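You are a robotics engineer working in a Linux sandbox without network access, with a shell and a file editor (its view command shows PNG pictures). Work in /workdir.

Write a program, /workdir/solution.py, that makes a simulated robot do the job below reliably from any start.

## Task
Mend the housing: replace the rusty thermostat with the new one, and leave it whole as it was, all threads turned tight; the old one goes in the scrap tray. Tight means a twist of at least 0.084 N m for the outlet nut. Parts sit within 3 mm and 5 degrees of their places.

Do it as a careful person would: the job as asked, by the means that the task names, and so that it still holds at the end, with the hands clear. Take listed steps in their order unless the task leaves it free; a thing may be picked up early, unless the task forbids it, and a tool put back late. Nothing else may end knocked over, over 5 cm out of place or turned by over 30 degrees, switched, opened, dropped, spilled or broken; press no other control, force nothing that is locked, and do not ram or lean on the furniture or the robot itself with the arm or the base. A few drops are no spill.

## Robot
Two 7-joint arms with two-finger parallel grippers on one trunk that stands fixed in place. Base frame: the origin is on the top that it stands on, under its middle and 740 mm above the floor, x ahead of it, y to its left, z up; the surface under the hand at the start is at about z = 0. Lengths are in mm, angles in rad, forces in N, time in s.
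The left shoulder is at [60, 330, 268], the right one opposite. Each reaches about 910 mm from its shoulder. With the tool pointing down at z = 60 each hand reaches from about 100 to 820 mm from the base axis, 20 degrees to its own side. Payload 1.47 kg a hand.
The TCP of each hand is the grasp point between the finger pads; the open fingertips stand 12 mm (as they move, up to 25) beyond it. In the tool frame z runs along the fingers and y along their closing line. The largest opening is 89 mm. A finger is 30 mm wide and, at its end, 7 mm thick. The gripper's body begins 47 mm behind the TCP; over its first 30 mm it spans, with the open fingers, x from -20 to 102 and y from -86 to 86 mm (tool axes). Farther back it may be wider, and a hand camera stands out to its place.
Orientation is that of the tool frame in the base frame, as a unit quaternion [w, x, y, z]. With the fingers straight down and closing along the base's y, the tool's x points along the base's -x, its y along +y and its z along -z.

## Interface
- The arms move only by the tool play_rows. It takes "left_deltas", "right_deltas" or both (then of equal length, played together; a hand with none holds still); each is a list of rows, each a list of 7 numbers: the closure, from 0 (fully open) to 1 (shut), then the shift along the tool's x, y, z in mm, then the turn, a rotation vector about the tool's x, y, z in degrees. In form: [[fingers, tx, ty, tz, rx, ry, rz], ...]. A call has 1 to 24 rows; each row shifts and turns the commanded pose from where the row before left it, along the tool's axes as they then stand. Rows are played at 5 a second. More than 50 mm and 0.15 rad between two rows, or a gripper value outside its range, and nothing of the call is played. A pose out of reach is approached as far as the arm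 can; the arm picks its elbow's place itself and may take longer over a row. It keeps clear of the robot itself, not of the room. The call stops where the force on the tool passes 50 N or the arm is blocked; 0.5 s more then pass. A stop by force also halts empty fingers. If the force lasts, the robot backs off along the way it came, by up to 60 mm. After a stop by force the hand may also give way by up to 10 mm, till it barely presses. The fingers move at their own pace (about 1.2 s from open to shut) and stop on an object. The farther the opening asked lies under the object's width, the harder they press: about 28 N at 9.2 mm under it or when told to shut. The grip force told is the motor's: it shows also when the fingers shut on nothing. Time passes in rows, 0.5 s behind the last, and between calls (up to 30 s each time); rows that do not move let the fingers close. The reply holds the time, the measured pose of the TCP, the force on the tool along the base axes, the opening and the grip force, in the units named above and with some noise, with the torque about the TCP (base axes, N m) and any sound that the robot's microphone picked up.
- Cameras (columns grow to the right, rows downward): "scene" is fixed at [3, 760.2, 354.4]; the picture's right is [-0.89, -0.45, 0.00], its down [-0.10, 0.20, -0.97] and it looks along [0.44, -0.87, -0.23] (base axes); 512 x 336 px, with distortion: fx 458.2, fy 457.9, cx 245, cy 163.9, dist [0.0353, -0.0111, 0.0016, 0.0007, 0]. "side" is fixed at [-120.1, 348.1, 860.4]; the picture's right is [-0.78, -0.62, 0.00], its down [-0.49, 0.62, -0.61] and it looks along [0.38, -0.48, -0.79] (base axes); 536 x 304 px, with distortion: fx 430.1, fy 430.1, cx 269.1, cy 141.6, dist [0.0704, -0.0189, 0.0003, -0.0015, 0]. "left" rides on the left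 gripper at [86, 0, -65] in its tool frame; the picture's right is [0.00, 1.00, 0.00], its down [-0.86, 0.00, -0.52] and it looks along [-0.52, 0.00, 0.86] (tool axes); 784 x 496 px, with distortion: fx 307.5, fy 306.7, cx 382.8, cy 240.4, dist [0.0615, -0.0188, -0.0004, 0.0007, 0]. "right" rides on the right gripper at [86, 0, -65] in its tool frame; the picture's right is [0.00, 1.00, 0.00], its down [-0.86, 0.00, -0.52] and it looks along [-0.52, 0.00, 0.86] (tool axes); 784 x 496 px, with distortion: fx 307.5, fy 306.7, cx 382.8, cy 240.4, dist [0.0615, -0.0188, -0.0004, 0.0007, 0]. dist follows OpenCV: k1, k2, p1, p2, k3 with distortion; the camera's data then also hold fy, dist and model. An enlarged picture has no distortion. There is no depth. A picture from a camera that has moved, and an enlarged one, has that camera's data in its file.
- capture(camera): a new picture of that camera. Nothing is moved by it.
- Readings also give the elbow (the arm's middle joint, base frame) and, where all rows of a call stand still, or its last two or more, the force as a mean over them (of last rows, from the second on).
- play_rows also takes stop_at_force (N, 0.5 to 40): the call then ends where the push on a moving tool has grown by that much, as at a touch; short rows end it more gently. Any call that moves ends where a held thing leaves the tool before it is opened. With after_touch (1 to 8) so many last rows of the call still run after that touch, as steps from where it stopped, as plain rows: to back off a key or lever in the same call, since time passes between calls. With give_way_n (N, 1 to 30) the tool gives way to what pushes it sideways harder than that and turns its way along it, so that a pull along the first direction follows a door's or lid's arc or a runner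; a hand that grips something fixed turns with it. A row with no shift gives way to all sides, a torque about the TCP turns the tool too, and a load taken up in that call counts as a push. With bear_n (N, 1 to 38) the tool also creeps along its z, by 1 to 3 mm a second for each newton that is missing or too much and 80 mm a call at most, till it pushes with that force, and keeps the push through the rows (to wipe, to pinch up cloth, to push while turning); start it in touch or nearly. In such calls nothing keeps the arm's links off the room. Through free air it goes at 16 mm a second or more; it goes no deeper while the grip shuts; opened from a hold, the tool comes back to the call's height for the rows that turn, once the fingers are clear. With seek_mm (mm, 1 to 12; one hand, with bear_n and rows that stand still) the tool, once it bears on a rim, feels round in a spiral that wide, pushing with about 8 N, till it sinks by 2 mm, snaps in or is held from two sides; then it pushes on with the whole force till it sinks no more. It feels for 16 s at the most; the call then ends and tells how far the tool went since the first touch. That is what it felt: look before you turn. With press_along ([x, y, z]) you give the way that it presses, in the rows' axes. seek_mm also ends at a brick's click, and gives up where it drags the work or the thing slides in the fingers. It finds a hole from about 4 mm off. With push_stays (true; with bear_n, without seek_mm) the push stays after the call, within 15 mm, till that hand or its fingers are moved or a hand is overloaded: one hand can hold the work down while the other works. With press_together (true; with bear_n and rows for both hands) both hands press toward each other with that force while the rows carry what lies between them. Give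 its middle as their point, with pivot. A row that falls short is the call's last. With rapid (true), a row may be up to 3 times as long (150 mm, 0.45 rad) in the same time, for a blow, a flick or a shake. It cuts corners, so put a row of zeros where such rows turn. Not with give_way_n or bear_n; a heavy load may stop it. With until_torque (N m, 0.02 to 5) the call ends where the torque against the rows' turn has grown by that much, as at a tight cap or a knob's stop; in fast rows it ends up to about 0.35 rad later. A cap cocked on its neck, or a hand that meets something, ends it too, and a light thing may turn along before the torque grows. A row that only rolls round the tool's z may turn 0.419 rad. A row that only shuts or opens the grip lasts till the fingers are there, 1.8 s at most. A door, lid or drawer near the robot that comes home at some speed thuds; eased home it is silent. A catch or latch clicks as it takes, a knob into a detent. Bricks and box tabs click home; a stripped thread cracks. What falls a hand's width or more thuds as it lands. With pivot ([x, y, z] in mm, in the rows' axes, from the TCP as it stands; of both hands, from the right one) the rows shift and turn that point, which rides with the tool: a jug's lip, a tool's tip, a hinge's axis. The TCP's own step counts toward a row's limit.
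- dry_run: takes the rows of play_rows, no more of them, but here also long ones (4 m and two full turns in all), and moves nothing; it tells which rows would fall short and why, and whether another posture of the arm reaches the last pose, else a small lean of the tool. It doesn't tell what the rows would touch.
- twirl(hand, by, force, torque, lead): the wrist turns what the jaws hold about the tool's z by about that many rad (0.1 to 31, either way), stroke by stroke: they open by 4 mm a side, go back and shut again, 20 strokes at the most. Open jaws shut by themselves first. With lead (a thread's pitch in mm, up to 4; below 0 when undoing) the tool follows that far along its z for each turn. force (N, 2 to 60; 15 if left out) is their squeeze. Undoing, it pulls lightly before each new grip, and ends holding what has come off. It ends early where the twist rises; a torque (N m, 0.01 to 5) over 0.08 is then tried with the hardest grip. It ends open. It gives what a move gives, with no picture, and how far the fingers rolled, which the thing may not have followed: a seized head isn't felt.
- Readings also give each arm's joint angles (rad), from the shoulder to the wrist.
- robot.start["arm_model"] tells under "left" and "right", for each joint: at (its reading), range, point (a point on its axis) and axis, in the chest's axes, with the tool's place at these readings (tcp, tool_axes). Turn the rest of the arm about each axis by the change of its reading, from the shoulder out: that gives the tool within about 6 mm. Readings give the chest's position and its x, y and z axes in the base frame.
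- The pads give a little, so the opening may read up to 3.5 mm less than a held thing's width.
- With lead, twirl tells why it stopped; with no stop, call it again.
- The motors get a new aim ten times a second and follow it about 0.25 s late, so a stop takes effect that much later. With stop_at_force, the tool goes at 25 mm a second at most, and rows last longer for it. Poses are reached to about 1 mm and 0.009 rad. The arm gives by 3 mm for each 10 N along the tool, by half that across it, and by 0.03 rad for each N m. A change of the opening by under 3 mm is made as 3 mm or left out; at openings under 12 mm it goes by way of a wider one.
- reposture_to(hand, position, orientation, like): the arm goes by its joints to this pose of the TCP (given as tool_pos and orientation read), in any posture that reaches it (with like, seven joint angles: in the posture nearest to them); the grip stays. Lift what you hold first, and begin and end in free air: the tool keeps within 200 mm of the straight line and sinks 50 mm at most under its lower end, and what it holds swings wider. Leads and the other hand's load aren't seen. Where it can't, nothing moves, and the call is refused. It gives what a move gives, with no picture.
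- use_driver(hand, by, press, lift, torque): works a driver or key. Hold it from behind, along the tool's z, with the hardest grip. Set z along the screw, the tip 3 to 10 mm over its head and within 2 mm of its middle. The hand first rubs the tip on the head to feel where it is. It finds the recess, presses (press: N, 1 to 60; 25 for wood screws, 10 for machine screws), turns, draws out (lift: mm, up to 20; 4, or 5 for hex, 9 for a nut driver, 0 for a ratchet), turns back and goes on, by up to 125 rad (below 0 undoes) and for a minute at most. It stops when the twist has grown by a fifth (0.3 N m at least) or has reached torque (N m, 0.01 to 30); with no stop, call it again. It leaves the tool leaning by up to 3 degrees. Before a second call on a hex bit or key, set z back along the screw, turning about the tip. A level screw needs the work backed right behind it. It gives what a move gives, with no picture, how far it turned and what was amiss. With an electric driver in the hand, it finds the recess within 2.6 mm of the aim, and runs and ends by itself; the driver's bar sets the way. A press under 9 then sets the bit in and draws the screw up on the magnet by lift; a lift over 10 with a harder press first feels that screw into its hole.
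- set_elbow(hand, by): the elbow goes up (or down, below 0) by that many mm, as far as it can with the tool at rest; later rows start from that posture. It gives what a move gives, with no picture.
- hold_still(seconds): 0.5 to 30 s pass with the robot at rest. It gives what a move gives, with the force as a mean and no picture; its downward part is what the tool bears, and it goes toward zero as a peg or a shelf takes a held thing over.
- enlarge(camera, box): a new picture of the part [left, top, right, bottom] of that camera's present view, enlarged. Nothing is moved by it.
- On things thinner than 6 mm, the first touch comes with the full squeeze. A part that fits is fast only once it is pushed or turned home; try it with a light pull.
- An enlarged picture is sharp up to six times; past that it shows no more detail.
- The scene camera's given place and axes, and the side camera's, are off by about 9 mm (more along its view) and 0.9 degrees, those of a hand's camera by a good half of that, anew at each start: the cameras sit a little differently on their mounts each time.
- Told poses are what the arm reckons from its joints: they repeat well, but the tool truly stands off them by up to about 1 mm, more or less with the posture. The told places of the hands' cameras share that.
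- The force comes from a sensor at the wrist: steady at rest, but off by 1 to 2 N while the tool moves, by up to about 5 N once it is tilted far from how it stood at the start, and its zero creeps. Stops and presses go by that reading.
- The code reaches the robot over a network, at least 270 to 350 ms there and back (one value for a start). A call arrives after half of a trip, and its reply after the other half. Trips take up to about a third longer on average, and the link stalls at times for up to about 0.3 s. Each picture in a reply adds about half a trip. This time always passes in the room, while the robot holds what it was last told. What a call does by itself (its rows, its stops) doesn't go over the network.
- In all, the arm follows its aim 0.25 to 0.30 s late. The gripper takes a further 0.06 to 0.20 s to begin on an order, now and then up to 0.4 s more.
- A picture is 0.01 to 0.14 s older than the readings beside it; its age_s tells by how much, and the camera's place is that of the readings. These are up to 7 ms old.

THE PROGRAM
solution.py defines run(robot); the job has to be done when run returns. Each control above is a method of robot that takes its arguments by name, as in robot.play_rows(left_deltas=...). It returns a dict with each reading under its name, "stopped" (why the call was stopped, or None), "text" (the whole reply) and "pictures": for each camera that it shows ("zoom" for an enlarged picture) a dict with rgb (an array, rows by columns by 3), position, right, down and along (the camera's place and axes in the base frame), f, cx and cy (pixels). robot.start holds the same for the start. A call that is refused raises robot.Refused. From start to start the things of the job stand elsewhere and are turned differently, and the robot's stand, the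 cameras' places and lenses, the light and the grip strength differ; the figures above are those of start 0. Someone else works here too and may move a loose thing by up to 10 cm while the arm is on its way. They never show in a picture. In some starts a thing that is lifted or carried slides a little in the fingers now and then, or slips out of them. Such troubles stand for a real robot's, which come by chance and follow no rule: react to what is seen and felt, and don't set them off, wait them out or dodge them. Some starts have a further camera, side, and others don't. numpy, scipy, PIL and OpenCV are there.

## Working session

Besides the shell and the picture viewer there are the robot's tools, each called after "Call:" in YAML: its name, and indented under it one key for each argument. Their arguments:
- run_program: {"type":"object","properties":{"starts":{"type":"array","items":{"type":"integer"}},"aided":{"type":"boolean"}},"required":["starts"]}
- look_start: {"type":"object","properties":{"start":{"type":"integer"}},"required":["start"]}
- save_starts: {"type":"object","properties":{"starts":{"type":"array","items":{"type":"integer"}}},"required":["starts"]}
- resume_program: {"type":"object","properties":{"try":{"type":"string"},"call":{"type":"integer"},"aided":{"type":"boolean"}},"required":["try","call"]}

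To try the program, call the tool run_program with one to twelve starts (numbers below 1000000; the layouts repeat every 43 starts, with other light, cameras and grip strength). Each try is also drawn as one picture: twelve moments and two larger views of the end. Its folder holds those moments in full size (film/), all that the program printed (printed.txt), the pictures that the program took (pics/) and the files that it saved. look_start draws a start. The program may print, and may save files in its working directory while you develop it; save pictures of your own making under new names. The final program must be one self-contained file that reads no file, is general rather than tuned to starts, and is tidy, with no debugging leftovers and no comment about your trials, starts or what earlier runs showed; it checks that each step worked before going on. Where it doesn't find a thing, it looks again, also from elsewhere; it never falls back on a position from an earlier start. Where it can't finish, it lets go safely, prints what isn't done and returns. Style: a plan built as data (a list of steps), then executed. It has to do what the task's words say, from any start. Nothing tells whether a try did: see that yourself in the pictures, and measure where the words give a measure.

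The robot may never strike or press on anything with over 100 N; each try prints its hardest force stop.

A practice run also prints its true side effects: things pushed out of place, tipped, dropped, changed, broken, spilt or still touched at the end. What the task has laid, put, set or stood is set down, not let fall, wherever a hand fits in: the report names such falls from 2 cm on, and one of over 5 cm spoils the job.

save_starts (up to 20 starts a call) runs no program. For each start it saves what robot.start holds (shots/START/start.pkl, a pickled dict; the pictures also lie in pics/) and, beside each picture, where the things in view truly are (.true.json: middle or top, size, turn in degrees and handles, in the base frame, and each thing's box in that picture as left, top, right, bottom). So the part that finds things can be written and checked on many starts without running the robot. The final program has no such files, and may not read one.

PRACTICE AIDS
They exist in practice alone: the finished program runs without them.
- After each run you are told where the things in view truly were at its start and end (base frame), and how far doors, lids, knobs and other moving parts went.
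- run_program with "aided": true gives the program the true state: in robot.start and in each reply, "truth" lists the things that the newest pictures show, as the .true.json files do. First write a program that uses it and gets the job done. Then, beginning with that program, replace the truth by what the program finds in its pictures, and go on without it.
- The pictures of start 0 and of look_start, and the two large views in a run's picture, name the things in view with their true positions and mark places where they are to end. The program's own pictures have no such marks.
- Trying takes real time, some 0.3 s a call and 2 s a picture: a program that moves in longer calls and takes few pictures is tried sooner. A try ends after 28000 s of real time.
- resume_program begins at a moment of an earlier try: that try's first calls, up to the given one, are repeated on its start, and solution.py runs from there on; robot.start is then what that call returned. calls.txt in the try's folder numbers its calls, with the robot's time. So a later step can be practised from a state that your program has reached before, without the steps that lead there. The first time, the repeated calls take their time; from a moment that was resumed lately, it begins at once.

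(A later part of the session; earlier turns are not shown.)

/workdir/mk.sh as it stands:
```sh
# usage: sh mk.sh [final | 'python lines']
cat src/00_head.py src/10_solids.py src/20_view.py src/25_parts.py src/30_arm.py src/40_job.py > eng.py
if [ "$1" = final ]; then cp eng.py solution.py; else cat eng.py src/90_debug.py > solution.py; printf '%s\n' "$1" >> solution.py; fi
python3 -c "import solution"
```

View /tmp/o.png

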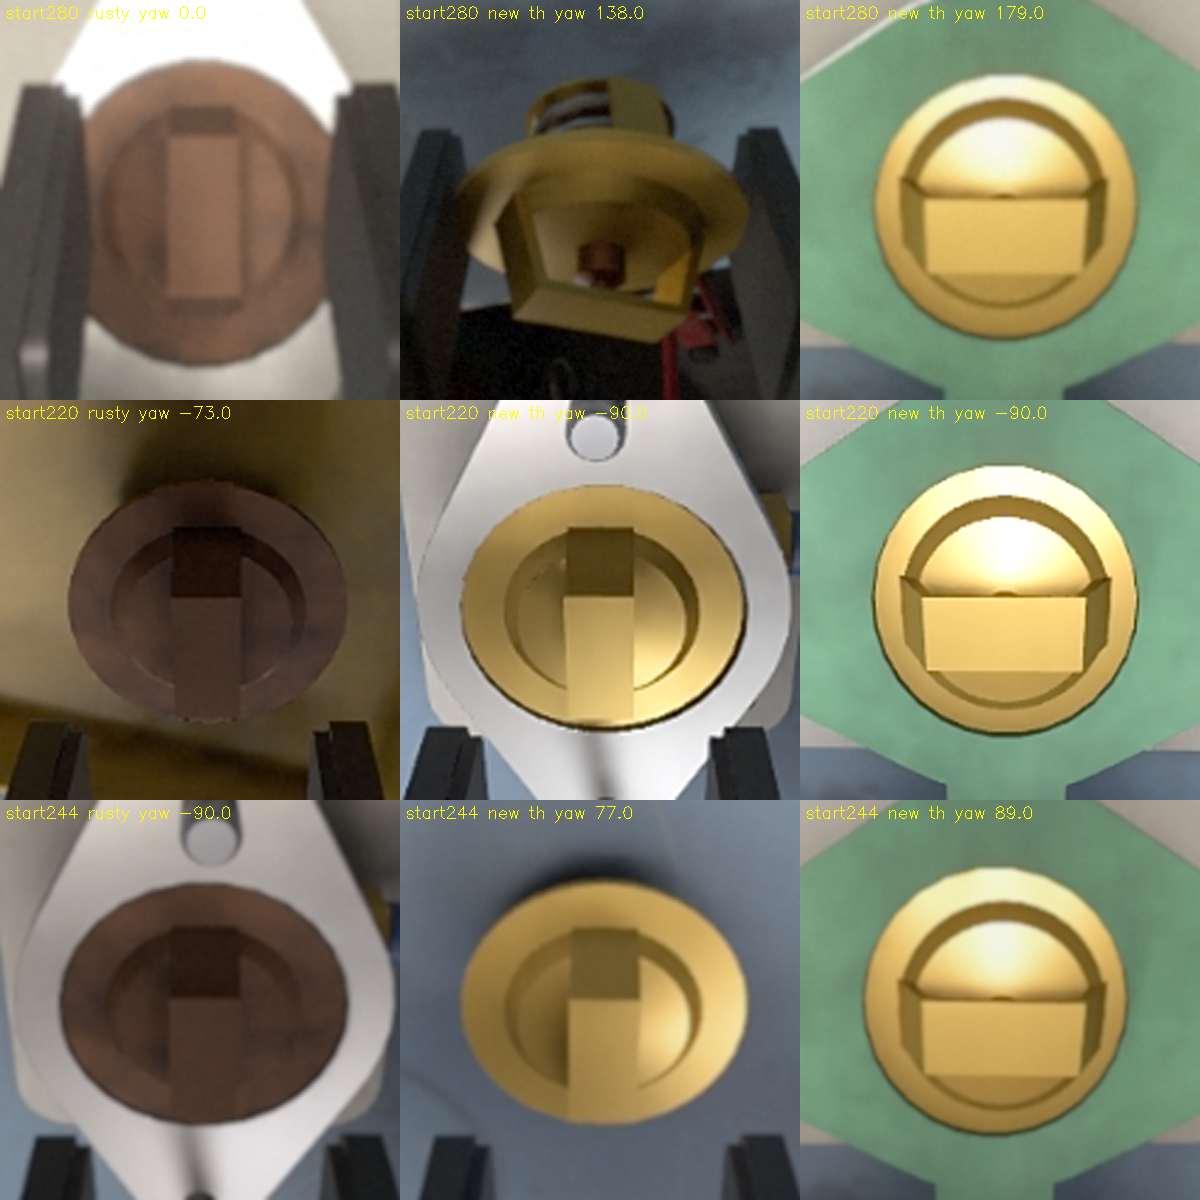

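```bash
cd /workdir && python3 - <<'E'
import glob,collections
c=collections.defaultdict(list)
for d in sorted(glob.glob('runs/0*_start*')):
    r,s=d[5:].split('_start'); 
    if int(r)>=38 and r!='044': c[int(s)%43].append(r[1:])
print({k:' '.join(c[k]) for k in range(43)})
print(sorted({int(d.split('start')[1]) for d in glob.glob('runs/0*_start*')})[-15:])
E
sh mk.sh "$(cat x4.py; echo '_NDROP = 3')"; cat sb.py | head -30
```

```text
{0: '42', 1: '40 41', 2: '40 41 42 43', 3: '43', 4: '38 41', 5: '40 41 42 43', 6: '41', 7: '38 38 43', 8: '40 41 42 43', 9: '', 10: '38', 11: '40 41 42', 12: '', 13: '40 41', 14: '41 42', 15: '', 16: '43', 17: '40 42 43', 18: '', 19: '43', 20: '38 42 43', 21: '40', 22: '43', 23: '42', 24: '40 41', 25: '', 26: '42', 27: '39 40 41', 28: '43', 29: '38 40 41 42 43', 30: '38', 31: '38 42', 32: '40', 33: '45', 34: '45', 35: '45', 36: '45', 37: '45', 38: '45', 39: '45', 40: '45', 41: '45', 42: '45'}
[277, 280, 286, 301, 302, 303, 304, 305, 306, 307, 308, 309, 310, 311, 312]
import sys,re,glob
run=sys.argv[1]
for d in sorted(glob.glob(f'runs/{run}_start*')):
    if len(sys.argv)>2 and d.split('start')[1] not in sys.argv[2:]: continue
    L=open(d+'/log.txt').read().split('\n')
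    tw=[[float(x) for x in re.findall(r'-?[\d.]+',l)] for l in L if l.startswith('twists')]
    print('##',d[5:],'twists',[t[0] for t in tw])
    for i,l in enumerate(L):
        if l.startswith('setback'):
            key={'nut':'nut','new th':'new th','rusty':'rusty','gasket':'gasket','outlet':'water'}
            k=next((v for a,v in key.items() if a in l.split(')')[0]),'zzz')
            for x in L[max(0,i-7):i+1]:
                x=re.sub(r'<([a-z]+ [a-z]+) (\[[^>]*)>',lambda m:'<'+m[2].replace('.0','').replace(',','')+'>' if k in m[1] or 'housing' in m[1] else '',x)
                x=re.sub(r'told-cmd \[[^]]*\] | Tz \S+|look err \[[^]]*\]|<travel|<go','',x); print('   ',re.sub(' +',' ',x)[:150])
```

Call:
run_program:
  starts: [353,354,356,359,362,364,365,369,374,375,376,418]
  aided: true

```text
start 353: the program ran to its end; ended at 1053 s after 460 calls; force stops 0; side effects: none; picture: runs/046_start353/film.png
truly, at the start (base frame, mm): new thermostat middle [364.0, 169.0, 21.0], turned 26.0 degrees; outlet gasket middle [218.0, 50.0, 64.0], turned -90.0 degrees; water outlet middle [246.0, 50.0, 102.0], turned -90.0 degrees; outlet nut middle [230.0, 99.0, 90.0], turned -90.0 degrees; outlet nut middle [230.0, 1.0, 90.0], turned -90.0 degrees; scrap tray top [260.0, -270.0, 4.0], turned -90.0 degrees; thermostat leaflet middle [541.0, -19.0, 133.0], turned -90.0 degrees; scrap tray middle [260.0, -270.0, 15.0], turned -90.0 degrees; spares board middle [240.0, 340.0, 17.0], turned -90.0 degrees; thermostat housing middle [226.0, 50.0, 49.0], turned -90.0 degrees
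truly, at the end (base frame, mm): new thermostat middle [231.0, 50.0, 56.0], turned 90.0 degrees; outlet gasket middle [218.0, 51.0, 64.0], turned -89.0 degrees; water outlet middle [246.0, 51.0, 101.0], turned -90.0 degrees; outlet nut middle [230.0, 100.0, 90.0], turned -54.0 degrees; outlet nut middle [231.0, 2.0, 90.0], turned -111.0 degrees; rusty thermostat middle [245.0, -256.0, 25.0], turned -73.0 degrees; scrap tray top [260.0, -270.0, 4.0], turned -90.0 degrees; thermostat housing middle [226.0, 51.0, 49.0], turned -90.0 degrees; spares board middle [240.0, 340.0, 17.0], turned -90.0 degrees; thermostat leaflet middle [541.0, -20.0, 133.0], turned -90.0 degrees; scrap tray middle [260.0, -270.0, 15.0], turned -90.0 degrees
setback (put the rusty thermostat in the scrap tray): the rusty thermostat has slipped out of the fingers
setback (seat the new thermostat): the new thermostat has slipped out of the fingers
setback (put the outlet back): the outlet has slipped out of the fingers
setback (check that the first nut is still tight): the fingers met something on the way to the first nut
END 1052.8 460 pics 103 cpu 71.776294246

start 354: the program ran to its end; ended at 1035 s after 418 calls; force stops 0; side effects: none; picture: runs/046_start354/film.png
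truly, at the start (base frame, mm): new thermostat middle [348.0, 63.0, 21.0], turned -158.0 degrees; outlet gasket middle [500.0, 18.0, 64.0], turned 0.0 degrees; water outlet middle [500.0, 46.0, 102.0], turned 0.0 degrees; outlet nut middle [451.0, 30.0, 90.0], turned 0.0 degrees; outlet nut middle [549.0, 30.0, 90.0], turned 0.0 degrees; scrap tray top [820.0, 60.0, 4.0], turned 0.0 degrees; thermostat leaflet middle [502.0, 293.0, 133.0], turned -10.0 degrees; spares board middle [210.0, 40.0, 17.0], turned 0.0 degrees; thermostat housing middle [500.0, 26.0, 49.0], turned 0.0 degrees
truly, at the end (base frame, mm): new thermostat middle [500.0, 31.0, 56.0], turned 180.0 degrees; outlet gasket middle [500.0, 19.0, 64.0], turned 0.0 degrees; water outlet middle [500.0, 47.0, 101.0], turned -1.0 degrees; outlet nut middle [450.0, 31.0, 90.0], turned 35.0 degrees; outlet nut middle [548.0, 30.0, 90.0], turned 94.0 degrees; rusty thermostat middle [787.0, 27.0, 25.0], turned 26.0 degrees; scrap tray top [820.0, 60.0, 4.0], turned 0.0 degrees; thermostat housing middle [499.0, 27.0, 49.0], turned -1.0 degrees; thermostat leaflet middle [502.0, 293.0, 133.0], turned -10.0 degrees; spares board middle [210.0, 40.0, 17.0], turned 0.0 degrees; scrap tray middle [820.0, 60.0, 15.0], turned 0.0 degrees
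setback (take off the first nut): the first nut has slipped out of the fingers
setback (screw on the second nut): the second nut is not where it was
END 1035.0 418 pics 93 cpu 86.368193991

start 356: the program ran to its end; ended at 1335 s after 505 calls; force stops 0; side effects: none; picture: runs/046_start356/film.png
truly, at the start (base frame, mm): new thermostat middle [340.0, 107.0, 21.0], turned 100.0 degrees; outlet gasket middle [500.0, 18.0, 64.0], turned 0.0 degrees; water outlet middle [500.0, 46.0, 102.0], turned 0.0 degrees; outlet nut middle [451.0, 30.0, 90.0], turned 0.0 degrees; outlet nut middle [549.0, 30.0, 90.0], turned 0.0 degrees; scrap tray top [820.0, 60.0, 4.0], turned 0.0 degrees; thermostat leaflet middle [480.0, 331.0, 133.0], turned 1.0 degrees; thermostat housing middle [500.0, 26.0, 49.0], turned 0.0 degrees; spares board middle [210.0, 40.0, 17.0], turned 0.0 degrees
truly, at the end (base frame, mm): new thermostat middle [500.0, 30.0, 56.0], turned 0.0 degrees; outlet gasket middle [500.0, 17.0, 64.0], turned -180.0 degrees; water outlet middle [500.0, 46.0, 101.0], turned 0.0 degrees; outlet nut middle [451.0, 30.0, 90.0], turned 36.0 degrees; outlet nut middle [549.0, 30.0, 90.0], turned 98.0 degrees; rusty thermostat middle [786.0, 26.0, 25.0], turned 26.0 degrees; scrap tray top [820.0, 60.0, 4.0], turned 0.0 degrees; thermostat housing middle [500.0, 26.0, 49.0], turned 0.0 degrees; thermostat leaflet middle [480.0, 331.0, 133.0], turned 1.0 degrees; spares board middle [210.0, 40.0, 17.0], turned 0.0 degrees; scrap tray middle [820.0, 60.0, 15.0], turned 0.0 degrees
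setback (put the gasket back): the hand has no room at the gasket
SLIDE gasket [-0.08  0.29 -2.31] [-2.83  0.06  0.07]
setback (screw on the second nut): the right arm was stopped: test drop
setback (screw on the second nut): the second nut has slipped out of the fingers
END 1334.4 505 pics 123 cpu 173.728708545

start 359: the program ran to its end; ended at 1017 s after 405 calls; force stops 0; side effects: none; picture: runs/046_start359/film.png
truly, at the start (base frame, mm): new thermostat middle [419.0, -14.0, 21.0], turned 1.0 degrees; outlet gasket middle [550.0, 18.0, 64.0], turned 0.0 degrees; water outlet middle [550.0, 46.0, 102.0], turned 0.0 degrees; outlet nut middle [501.0, 30.0, 90.0], turned 0.0 degrees; outlet nut middle [599.0, 30.0, 90.0], turned 0.0 degrees; scrap tray top [870.0, 60.0, 4.0], turned 0.0 degrees; thermostat housing middle [550.0, 26.0, 49.0], turned 0.0 degrees; spares board middle [260.0, 40.0, 17.0], turned 0.0 degrees; thermostat leaflet middle [647.0, 287.0, 133.0], turned 3.0 degrees
truly, at the end (base frame, mm): new thermostat middle [550.0, 29.0, 56.0], turned 180.0 degrees; outlet gasket middle [551.0, 18.0, 64.0], turned 0.0 degrees; water outlet middle [551.0, 46.0, 101.0], turned 0.0 degrees; outlet nut middle [501.0, 30.0, 90.0], turned 148.0 degrees; outlet nut middle [599.0, 30.0, 90.0], turned 40.0 degrees; rusty thermostat middle [845.0, 99.0, 27.0], turned 169.0 degrees; scrap tray top [870.0, 59.0, 4.0], turned 0.0 degrees; thermostat housing middle [550.0, 26.0, 49.0], turned 0.0 degrees; thermostat leaflet middle [647.0, 287.0, 133.0], turned 3.0 degrees; spares board middle [260.0, 40.0, 17.0], turned 0.0 degrees; scrap tray middle [870.0, 59.0, 15.0], turned 0.0 degrees
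setback (take off the second nut): the second nut has slipped out of the fingers
setback (take off the gasket): the gasket has slipped out of the fingers
setback (put the rusty thermostat in the scrap tray): the rusty thermostat has slipped out of the fingers
setback (put the gasket back): the fingers have not got the gasket
END 1016.4 405 pics 96 cpu 58.834887416

start 362: the program ran to its end; ended at 1333 s after 556 calls; force stops 0; side effects: none; picture: runs/046_start362/film.png
truly, at the start (base frame, mm): new thermostat middle [333.0, 200.0, 21.0], turned 25.0 degrees; outlet gasket middle [218.0, 50.0, 64.0], turned -90.0 degrees; water outlet middle [246.0, 50.0, 102.0], turned -90.0 degrees; outlet nut middle [230.0, 99.0, 90.0], turned -90.0 degrees; outlet nut middle [230.0, 1.0, 90.0], turned -90.0 degrees; scrap tray top [260.0, -270.0, 4.0], turned -90.0 degrees; thermostat leaflet middle [535.0, 8.0, 133.0], turned -89.0 degrees; spares board middle [240.0, 340.0, 17.0], turned -90.0 degrees; thermostat housing middle [226.0, 50.0, 49.0], turned -90.0 degrees; scrap tray middle [260.0, -270.0, 15.0], turned -90.0 degrees
truly, at the end (base frame, mm): new thermostat middle [224.0, 54.0, 56.0], turned 89.0 degrees; outlet gasket middle [212.0, 54.0, 64.0], turned -91.0 degrees; water outlet middle [239.0, 54.0, 101.0], turned -91.0 degrees; outlet nut middle [224.0, 103.0, 90.0], turned -114.0 degrees; outlet nut middle [223.0, 5.0, 90.0], turned 68.0 degrees; rusty thermostat middle [245.0, -255.0, 25.0], turned -73.0 degrees; scrap tray top [260.0, -270.0, 4.0], turned -90.0 degrees; thermostat housing middle [220.0, 54.0, 49.0], turned -91.0 degrees; spares board middle [240.0, 340.0, 17.0], turned -90.0 degrees; thermostat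 leaflet middle [542.0, 8.0, 133.0], turned -90.0 degrees
setback (screw on the second nut): the second nut has slipped out of the fingers
setback (screw on the second nut): the fingers met something on the way to the second nut
setback (screw on the second nut): the fingers met something on the way to the second nut
SLIDE second nut [1.73 3.25 1.47] [ 0.98 -0.87  0.13]
END 1332.8 556 pics 124 cpu 137.648714995

start 364: the program ran to its end; ended at 1383 s after 543 calls; force stops 0; side effects: none; picture: runs/046_start364/film.png
truly, at the start (base frame, mm): new thermostat middle [461.0, -125.0, 22.0], turned 21.0 degrees; outlet gasket middle [550.0, 18.0, 64.0], turned 0.0 degrees; water outlet middle [550.0, 46.0, 102.0], turned 0.0 degrees; outlet nut middle [501.0, 30.0, 90.0], turned 0.0 degrees; outlet nut middle [599.0, 30.0, 90.0], turned 0.0 degrees; scrap tray top [870.0, 60.0, 4.0], turned 0.0 degrees; spares board middle [365.0, -90.0, 17.0], turned -1.0 degrees; thermostat housing middle [550.0, 26.0, 49.0], turned 0.0 degrees; thermostat leaflet middle [660.0, 304.0, 133.0], turned 10.0 degrees
truly, at the end (base frame, mm): new thermostat middle [549.0, 29.0, 56.0], turned -179.0 degrees; outlet gasket middle [549.0, 17.0, 64.0], turned 1.0 degrees; water outlet middle [549.0, 46.0, 101.0], turned 1.0 degrees; outlet nut middle [500.0, 28.0, 90.0], turned 35.0 degrees; outlet nut middle [598.0, 30.0, 90.0], turned -16.0 degrees; rusty thermostat middle [838.0, 28.0, 25.0], turned 25.0 degrees; scrap tray top [870.0, 60.0, 4.0], turned 0.0 degrees; thermostat housing middle [549.0, 25.0, 49.0], turned 1.0 degrees; spares board middle [365.0, -90.0, 17.0], turned -1.0 degrees; thermostat leaflet middle [660.0, 304.0, 133.0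], turned 10.0 degrees; scrap tray middle [870.0, 60.0, 15.0], turned 0.0 degrees
setback (take off the first nut): the first nut has slipped out of the fingers
setback (take off the second nut): the second nut has slipped out of the fingers
setback (put the rusty thermostat in the scrap tray): the rusty thermostat has slipped out of the fingers
setback (put the rusty thermostat in the scrap tray): the rusty thermostat is nowhere to be seen
END 1383.0 543 pics 136 cpu 208.327989633

start 365: the program ran to its end; ended at 961 s after 401 calls; force stops 0; side effects: none; picture: runs/046_start365/film.png
truly, at the start (base frame, mm): new thermostat middle [414.0, -62.0, 21.0], turned -105.0 degrees; outlet gasket middle [550.0, 18.0, 64.0], turned 0.0 degrees; water outlet middle [550.0, 46.0, 102.0], turned 0.0 degrees; outlet nut middle [501.0, 30.0, 90.0], turned 0.0 degrees; outlet nut middle [599.0, 30.0, 90.0], turned 0.0 degrees; scrap tray top [870.0, 60.0, 4.0], turned 0.0 degrees; thermostat leaflet middle [636.0, 326.0, 133.0], turned 2.0 degrees; thermostat housing middle [550.0, 26.0, 49.0], turned 0.0 degrees; spares board middle [260.0, 40.0, 17.0], turned 0.0 degrees
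truly, at the end (base frame, mm): new thermostat middle [549.0, 29.0, 56.0], turned 180.0 degrees; outlet gasket middle [549.0, 16.0, 64.0], turned -1.0 degrees; water outlet middle [549.0, 44.0, 101.0], turned -1.0 degrees; outlet nut middle [500.0, 29.0, 90.0], turned -21.0 degrees; outlet nut middle [598.0, 28.0, 90.0], turned 38.0 degrees; rusty thermostat middle [837.0, 27.0, 25.0], turned 24.0 degrees; scrap tray top [870.0, 60.0, 4.0], turned 0.0 degrees; thermostat housing middle [549.0, 25.0, 49.0], turned 0.0 degrees; spares board middle [260.0, 40.0, 17.0], turned 0.0 degrees; thermostat leaflet middle [636.0, 326.0, 133.0], turned 2.0 degrees; scrap tray middle [870.0, 60.0, 15.0], turned 0.0 degrees
setback (take off the first nut): the first nut has slipped out of the fingers
setback (put the gasket back): the gasket has slipped out of the fingers
setback (screw on the second nut): the second nut has slipped out of the fingers
END 961.1 401 pics 92 cpu 63.369937906

start 369: the program ran to its end; ended at 1298 s after 537 calls; force stops 0; side effects: none; picture: runs/046_start369/film.png
truly, at the start (base frame, mm): new thermostat middle [263.0, 203.0, 21.0], turned -136.0 degrees; outlet gasket middle [218.0, 50.0, 64.0], turned -90.0 degrees; water outlet middle [246.0, 50.0, 102.0], turned -90.0 degrees; outlet nut middle [230.0, 99.0, 90.0], turned -90.0 degrees; scrap tray top [260.0, -270.0, 4.0], turned -90.0 degrees; thermostat leaflet middle [530.0, 109.0, 133.0], turned -92.0 degrees; spares board middle [240.0, 340.0, 17.0], turned -90.0 degrees; scrap tray middle [260.0, -270.0, 15.0], turned -90.0 degrees; thermostat housing middle [226.0, 50.0, 49.0], turned -90.0 degrees
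truly, at the end (base frame, mm): new thermostat middle [228.0, 50.0, 56.0], turned 87.0 degrees; outlet gasket middle [217.0, 51.0, 64.0], turned -93.0 degrees; water outlet middle [245.0, 49.0, 101.0], turned -93.0 degrees; outlet nut middle [231.0, 99.0, 90.0], turned -117.0 degrees; outlet nut middle [226.0, 1.0, 90.0], turned -50.0 degrees; rusty thermostat middle [244.0, -255.0, 25.0], turned -72.0 degrees; scrap tray top [260.0, -270.0, 4.0], turned -90.0 degrees; thermostat housing middle [225.0, 50.0, 49.0], turned -93.0 degrees; thermostat leaflet middle [532.0, 109.0, 133.0], turned -92.0 degrees; spares board middle [240.0, 340.0, 17.0], turned -90.0 degrees; scrap tray middle [260.0, -270.0, 15.0], turned -90.0 degrees
setback (put the gasket back): the hand has no room at the gasket
SLIDE gasket [-1.65 -1.26  0.63] [0.56 0.55 0.29]
setback (put the outlet back): the outlet has slipped out of the fingers
setback (screw on the second nut): the second nut has slipped out of the fingers
END 1298.2 537 pics 118 cpu 132.781372024

start 374: the program ran to its end; ended at 1064 s after 434 calls; force stops 0; side effects: none; picture: runs/046_start374/film.png
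truly, at the start (base frame, mm): new thermostat middle [332.0, 224.0, 21.0], turned 135.0 degrees; outlet gasket middle [218.0, 50.0, 64.0], turned -90.0 degrees; water outlet middle [246.0, 50.0, 102.0], turned -90.0 degrees; outlet nut middle [230.0, 99.0, 90.0], turned -90.0 degrees; outlet nut middle [230.0, 1.0, 90.0], turned -90.0 degrees; scrap tray top [260.0, -270.0, 4.0], turned -90.0 degrees; thermostat leaflet middle [535.0, 73.0, 133.0], turned -90.0 degrees; thermostat housing middle [226.0, 50.0, 49.0], turned -90.0 degrees; spares board middle [240.0, 340.0, 17.0], turned -90.0 degrees; scrap tray middle [260.0, -270.0, 15.0], turned -90.0 degrees
truly, at the end (base frame, mm): new thermostat middle [228.0, 51.0, 56.0], turned 87.0 degrees; outlet gasket middle [216.0, 51.0, 64.0], turned -93.0 degrees; water outlet middle [244.0, 50.0, 101.0], turned -93.0 degrees; outlet nut middle [230.0, 99.0, 90.0], turned -118.0 degrees; rusty thermostat middle [244.0, -255.0, 25.0], turned -73.0 degrees; scrap tray top [260.0, -270.0, 4.0], turned -90.0 degrees; thermostat housing middle [224.0, 51.0, 49.0], turned -93.0 degrees; thermostat leaflet middle [535.0, 73.0, 133.0], turned -90.0 degrees; spares board middle [243.0, 343.0, 17.0], turned -90.0 degrees
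SLIDE new thermostat [ 0.   -0.68 -8.19] [-0.94  0.11  0.18]
setback (seat the new thermostat): the left arm was stopped: stopped in row 1 (left hand): the held thing left the tool;
setback (seat the new thermostat): the new thermostat has slipped out of the fingers
setback (put the gasket back): the gasket has slipped out of the fingers
END 1063.5 434 pics 93 cpu 80.828552521

start 375: the program ran to its end; ended at 1354 s after 455 calls; force stops 0; side effects: none; picture: runs/046_start375/film.png
truly, at the start (base frame, mm): new thermostat middle [263.0, 97.0, 22.0], turned -63.0 degrees; outlet gasket middle [450.0, 18.0, 64.0], turned 0.0 degrees; water outlet middle [450.0, 46.0, 102.0], turned 0.0 degrees; outlet nut middle [401.0, 30.0, 90.0], turned 0.0 degrees; outlet nut middle [499.0, 30.0, 90.0], turned 0.0 degrees; scrap tray top [770.0, 60.0, 4.0], turned 0.0 degrees; thermostat leaflet middle [485.0, 303.0, 133.0], turned -8.0 degrees; thermostat housing middle [450.0, 26.0, 49.0], turned 0.0 degrees; spares board middle [149.0, 121.0, 17.0], turned 17.0 degrees
truly, at the end (base frame, mm): new thermostat middle [450.0, 31.0, 56.0], turned 1.0 degrees; outlet gasket middle [451.0, 20.0, 64.0], turned 0.0 degrees; water outlet middle [450.0, 47.0, 102.0], turned 0.0 degrees; outlet nut middle [415.0, 43.0, 82.0], turned 149.0 degrees; outlet nut middle [330.0, 121.0, 5.0], turned -121.0 degrees; rusty thermostat middle [746.0, 36.0, 25.0], turned 28.0 degrees; scrap tray top [770.0, 60.0, 4.0], turned 0.0 degrees; thermostat housing middle [450.0, 27.0, 49.0], turned 1.0 degrees; thermostat leaflet middle [485.0, 303.0, 133.0], turned -8.0 degrees; spares board middle [149.0, 121.0, 17.0], turned 17.0 degrees; scrap tray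 middle [770.0, 60.0, 15.0], turned 0.0 degrees
setback (screw on the first nut): the hand can't get at the first nut
setback (screw on the first nut): the hand can't get at the first nut
setback (screw on the first nut): the first nut is nowhere to be seen
NOT DONE: screw on the first nut; screw on the second nut; check that the first nut is still tight
END 1353.4 455 pics 145 cpu 439.467032149

start 376: the program ran to its end; ended at 1136 s after 453 calls; force stops 0; side effects: none; picture: runs/046_start376/film.png
truly, at the start (base frame, mm): new thermostat middle [249.0, 254.0, 21.0], turned 162.0 degrees; outlet gasket middle [550.0, 18.0, 64.0], turned 0.0 degrees; water outlet middle [550.0, 46.0, 102.0], turned 0.0 degrees; outlet nut middle [501.0, 30.0, 90.0], turned 0.0 degrees; outlet nut middle [599.0, 30.0, 90.0], turned 0.0 degrees; scrap tray top [870.0, 60.0, 4.0], turned 0.0 degrees; thermostat leaflet middle [591.0, 277.0, 133.0], turned 6.0 degrees; thermostat housing middle [550.0, 26.0, 49.0], turned 0.0 degrees; spares board middle [260.0, 40.0, 17.0], turned 0.0 degrees
truly, at the end (base frame, mm): new thermostat middle [549.0, 27.0, 56.0], turned 175.0 degrees; outlet gasket middle [548.0, 14.0, 64.0], turned -5.0 degrees; water outlet middle [551.0, 42.0, 101.0], turned -4.0 degrees; outlet nut middle [500.0, 30.0, 90.0], turned -79.0 degrees; outlet nut middle [598.0, 23.0, 90.0], turned 98.0 degrees; rusty thermostat middle [837.0, 25.0, 25.0], turned 24.0 degrees; scrap tray top [870.0, 60.0, 4.0], turned 0.0 degrees; thermostat housing middle [549.0, 23.0, 49.0], turned -4.0 degrees; thermostat leaflet middle [591.0, 277.0, 133.0], turned 6.0 degrees; spares board middle [260.0, 40.0, 17.0], turned 0.0 degrees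; scrap tray middle [870.0, 60.0, 15.0], turned 0.0 degrees
SLIDE gasket [ 0.37  0.63 -2.39] [-3.14 -0.07 -0.48]
setback (put the rusty thermostat in the scrap tray): the rusty thermostat has slipped out of the fingers
setback (put the outlet back): the fingers have not got the outlet
setback (screw on the first nut): the first nut has slipped out of the fingers
END 1135.3 453 pics 100 cpu 78.591585049

start 418: the program ran to its end; ended at 1410 s after 591 calls; force stops 0; side effects: none; picture: runs/046_start418/film.png
truly, at the start (base frame, mm): new thermostat middle [263.0, 97.0, 22.0], turned -63.0 degrees; outlet gasket middle [450.0, 18.0, 64.0], turned 0.0 degrees; water outlet middle [450.0, 46.0, 102.0], turned 0.0 degrees; outlet nut middle [401.0, 30.0, 90.0], turned 0.0 degrees; outlet nut middle [499.0, 30.0, 90.0], turned 0.0 degrees; scrap tray top [770.0, 60.0, 4.0], turned 0.0 degrees; thermostat leaflet middle [485.0, 303.0, 133.0], turned -8.0 degrees; thermostat housing middle [450.0, 26.0, 49.0], turned 0.0 degrees; spares board middle [149.0, 121.0, 17.0], turned 17.0 degrees
truly, at the end (base frame, mm): new thermostat middle [450.0, 29.0, 56.0], turned 0.0 degrees; outlet gasket middle [449.0, 17.0, 64.0], turned 0.0 degrees; water outlet middle [449.0, 46.0, 101.0], turned 0.0 degrees; outlet nut middle [401.0, 30.0, 90.0], turned 33.0 degrees; outlet nut middle [499.0, 30.0, 90.0], turned 153.0 degrees; rusty thermostat middle [722.0, 34.0, 27.0], turned 43.0 degrees; scrap tray top [769.0, 60.0, 4.0], turned 0.0 degrees; thermostat housing middle [450.0, 26.0, 49.0], turned 0.0 degrees; thermostat leaflet middle [485.0, 303.0, 133.0], turned -8.0 degrees; spares board middle [149.0, 121.0, 17.0], turned 17.0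 degrees; scrap tray middle [769.0, 60.0, 15.0], turned 0.0 degrees
setback (put the gasket back): the gasket has slipped out of the fingers
setback (put the gasket back): the gasket has slipped out of the fingers
setback (put the gasket back): the hand has no room at the gasket
setback (put the outlet back): the outlet has slipped out of the fingers
END 1409.7 591 pics 136 cpu 171.25227751
```

```bash
cd /workdir; grep -h "^twists" runs/046_*/log.txt | awk '{print $2}' | sort -n | head -5 | tr '\n' ' '; echo; grep -n "look" runs/046_start374/log.txt | tail -4 | grep -o "<outlet nut[^>]*>" | tr '\n' ' '; echo; echo == 375; grep -n "setback\|TESTDROP" runs/046_start375/log.txt; echo == 356; grep -n "setback\|TESTDROP" runs/046_start356/log.txt; grep -n -o "<outlet gasket[^>]*>" runs/046_start356/log.txt | awk -F: '{k=$2; gsub(/\.0/,"",k); n=split(k,a," "); t=a[n]; if (t!=p) print $1, k; p=t}'; for k in 353 362 369 376 418 359; do echo == $k; grep -n "setback\|TESTDROP" runs/046_start$k/log.txt | cut -c1-130; done
```

```text
0.16 0.17 0.17 0.17 0.173 
<outlet nut [230.0, 99.0, 90.0] -114.0 0> <outlet nut [230.0, 1.0, 90.0] -52.0 0> <outlet nut [230.0, 99.0, 90.0] -114.0 0> <outlet nut [230.0, 1.0, 90.0] -52.0 0> <outlet nut [230.0, 99.0, 90.0] -118.0 0> <outlet nut [226.0, 2.0, 90.0] -54.0 0> 
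== 375
272:TESTDROP outlet [453.7 -148.6 33.0 y105.6 t0.3]
273:setback (take off the outlet): the outlet has slipped out of the fingers
476:TESTDROP outlet [462.1 -45.9 122.1 y46.2 t0.1]
477:setback (put the outlet back): the outlet has slipped out of the fingers
585:TESTDROP first nut [401.5 30.7 148.1 y60.7 t0.1]
586:setback (screw on the first nut): the first nut has slipped out of the fingers
827:setback (screw on the first nut): the hand can't get at the first nut
989:setback (screw on the first nut): the hand can't get at the first nut
1202:setback (screw on the first nut): the hand can't get at the first nut
1392:setback (screw on the first nut): the hand can't get at the first nut
1554:setback (screw on the first nut): the hand can't get at the first nut
1750:setback (screw on the first nut): the hand can't get at the first nut
2165:setback (screw on the first nut): the first nut is nowhere to be seen
== 356
126:TESTDROP first nut [605.0 -80.0 31.5 y164.8 t0.1]
127:setback (take off the first nut): the first nut has slipped out of the fingers
227:setback (take off the second nut): the second nut has slipped out of the fingers
332:TESTDROP outlet [500.0 -149.9 108.5 y104.9 t0.1]
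333:setback (take off the outlet): the outlet has slipped out of the fingers
604:setback (put the gasket back): the gasket has slipped out of the fingers
624:setback (put the gasket back): the hand has no room at the gasket
653:setback (put the gasket back): the outlet has slipped out of the fingers
672:setback (put the gasket back): the hand has no room at the gasket
972:TESTDROP second nut [548.9 30.4 102.9 y0.0 t0.0]
973:setback (screw on the second nut): the right arm was stopped: test drop
975:setback (screw on the second nut): the second nut has slipped out of the fingers
5 <outlet gasket [500, 18, 64] 0 0>
303 <outlet gasket [499, 19, 70] 0 6>
306 <outlet gasket [500, 19, 64] 0 0>
608 <outlet gasket [435, -113, 2] -76 180>
733 <outlet gasket [500, 19, 116] 180 177>
740 <outlet gasket [500, 18, 105] -180 180>
== 353
185:TESTDROP second nut [370.0 80.0 14.0 y148.4 t0.0]
186:setback (take off the second nut): the second nut has slipped out of the fingers
347:TESTDROP rusty thermostat [237.5 -122.2 122.0 y100.0 t0.0]
348:setback (put the rusty thermostat in the scrap tray): the rusty thermostat has slipped out of the fingers
414:setback (seat the new thermostat): the new thermostat has slipped out of the fingers
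596:TESTDROP outlet [230.0 50.6 95.4 y-89.4 t0.3]
597:setback (put the outlet back): the outlet has slipped out of the fingers
891:setback (check that the first nut is still tight): the fingers met something on the way to the first nut
== 362
179:TESTDROP second nut [360.0 110.0 112.7 y163.3 t0.0]
180:setback (take off the second nut): the second nut has slipped out of the fingers
403:TESTDROP new thermostat [231.3 49.6 42.0 y89.7 t0.0]
404:setback (seat the new thermostat): the left arm was stopped: test drop
444:setback (seat the new thermostat): the fingers have not got the new thermostat
715:TESTDROP second nut [354.8 106.2 148.0 y147.7 t0.2]
716:setback (screw on the second nut): the second nut has slipped out of the fingers
780:setback (screw on the second nut): the fingers met something on the way to the second nut
853:setback (screw on the second nut): the fingers met something on the way to the second nut
== 369
376:TESTDROP gasket [203.8 -79.7 122.1 y-176.3 t0.0]
377:setback (put the gasket back): the gasket has slipped out of the fingers
397:setback (put the gasket back): the hand has no room at the gasket
446:setback (put the gasket back): the hand has no room at the gasket
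551:TESTDROP outlet [230.7 50.7 115.7 y-90.1 t0.0]
552:setback (put the outlet back): the outlet has slipped out of the fingers
847:TESTDROP second nut [322.9 163.2 148.0 y103.8 t0.1]
848:setback (screw on the second nut): the second nut has slipped out of the fingers
== 376
255:TESTDROP outlet [555.0 -150.0 9.2 y104.7 t0.0]
256:setback (take off the outlet): something is in the way of the outlet
343:TESTDROP rusty thermostat [683.0 27.3 121.9 y-168.7 t0.7]
344:setback (put the rusty thermostat in the scrap tray): the rusty thermostat has slipped out of the fingers
537:setback (put the outlet back): the fingers have not got the outlet
607:TESTDROP first nut [439.3 56.0 148.1 y143.4 t0.3]
608:setback (screw on the first nut): the first nut has slipped out of the fingers
== 418
273:TESTDROP outlet [452.3 -68.9 122.0 y56.3 t0.0]
274:setback (take off the outlet): the outlet has slipped out of the fingers
400:TESTDROP gasket [280.0 -15.0 95.0 y89.9 t0.1]
401:setback (take off the gasket): the gasket has slipped out of the fingers
448:TESTDROP rusty thermostat [745.5 35.2 49.0 y-151.9 t0.1]
449:setback (put the rusty thermostat in the scrap tray): the rusty thermostat has slipped out of the fingers
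482:setback (seat the new thermostat): the new thermostat has slipped out of the fingers
545:setback (seat the new thermostat): the new thermostat is not where it was
618:setback (put the gasket back): the gasket has slipped out of the fingers
638:setback (put the gasket back): the hand has no room at the gasket
663:setback (put the gasket back): the gasket has slipped out of the fingers
696:setback (put the gasket back): the gasket has slipped out of the fingers
716:setback (put the gasket back): the hand has no room at the gasket
824:setback (put the outlet back): the outlet has slipped out of the fingers
== 359
200:TESTDROP second nut [365.0 -90.0 95.0 y166.3 t0.0]
201:setback (take off the second nut): the second nut has slipped out of the fingers
345:TESTDROP gasket [400.0 120.0 13.9 y0.1 t0.0]
346:setback (take off the gasket): the gasket has slipped out of the fingers
393:TESTDROP rusty thermostat [838.0 24.8 49.0 y-155.5 t0.0]
394:setback (put the rusty thermostat in the scrap tray): the rusty thermostat has slipped out of the fingers
491:setback (put the gasket back): the fingers have not got the gasket
```

```bash
cd /workdir && cp solution_045.py solution.py && sh mk.sh final; cmp solution.py solution_045.py && echo SAME; diff -r src src_045 && echo SRCSAME; wc solution.py; python3 -m py_compile solution.py && echo OK; grep -nE "open\(|truth|pickle|_NDROP|imwrite|np\.save|start [0-9]|trial|debug" solution.py
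```

```text
SAME
SRCSAME
 1988 11758 96358 solution.py
OK
456:        trials = np.r_[[step], step + share * spread * random.normal(size=(500, 6))]
457:        columns = np.clip(np.round(2 * (slopes @ trials.T + reach)), 0, 4 * reach).astype(int)
458:        step = trials[np.argmax(blur[rows, columns].sum(axis=0))]
```

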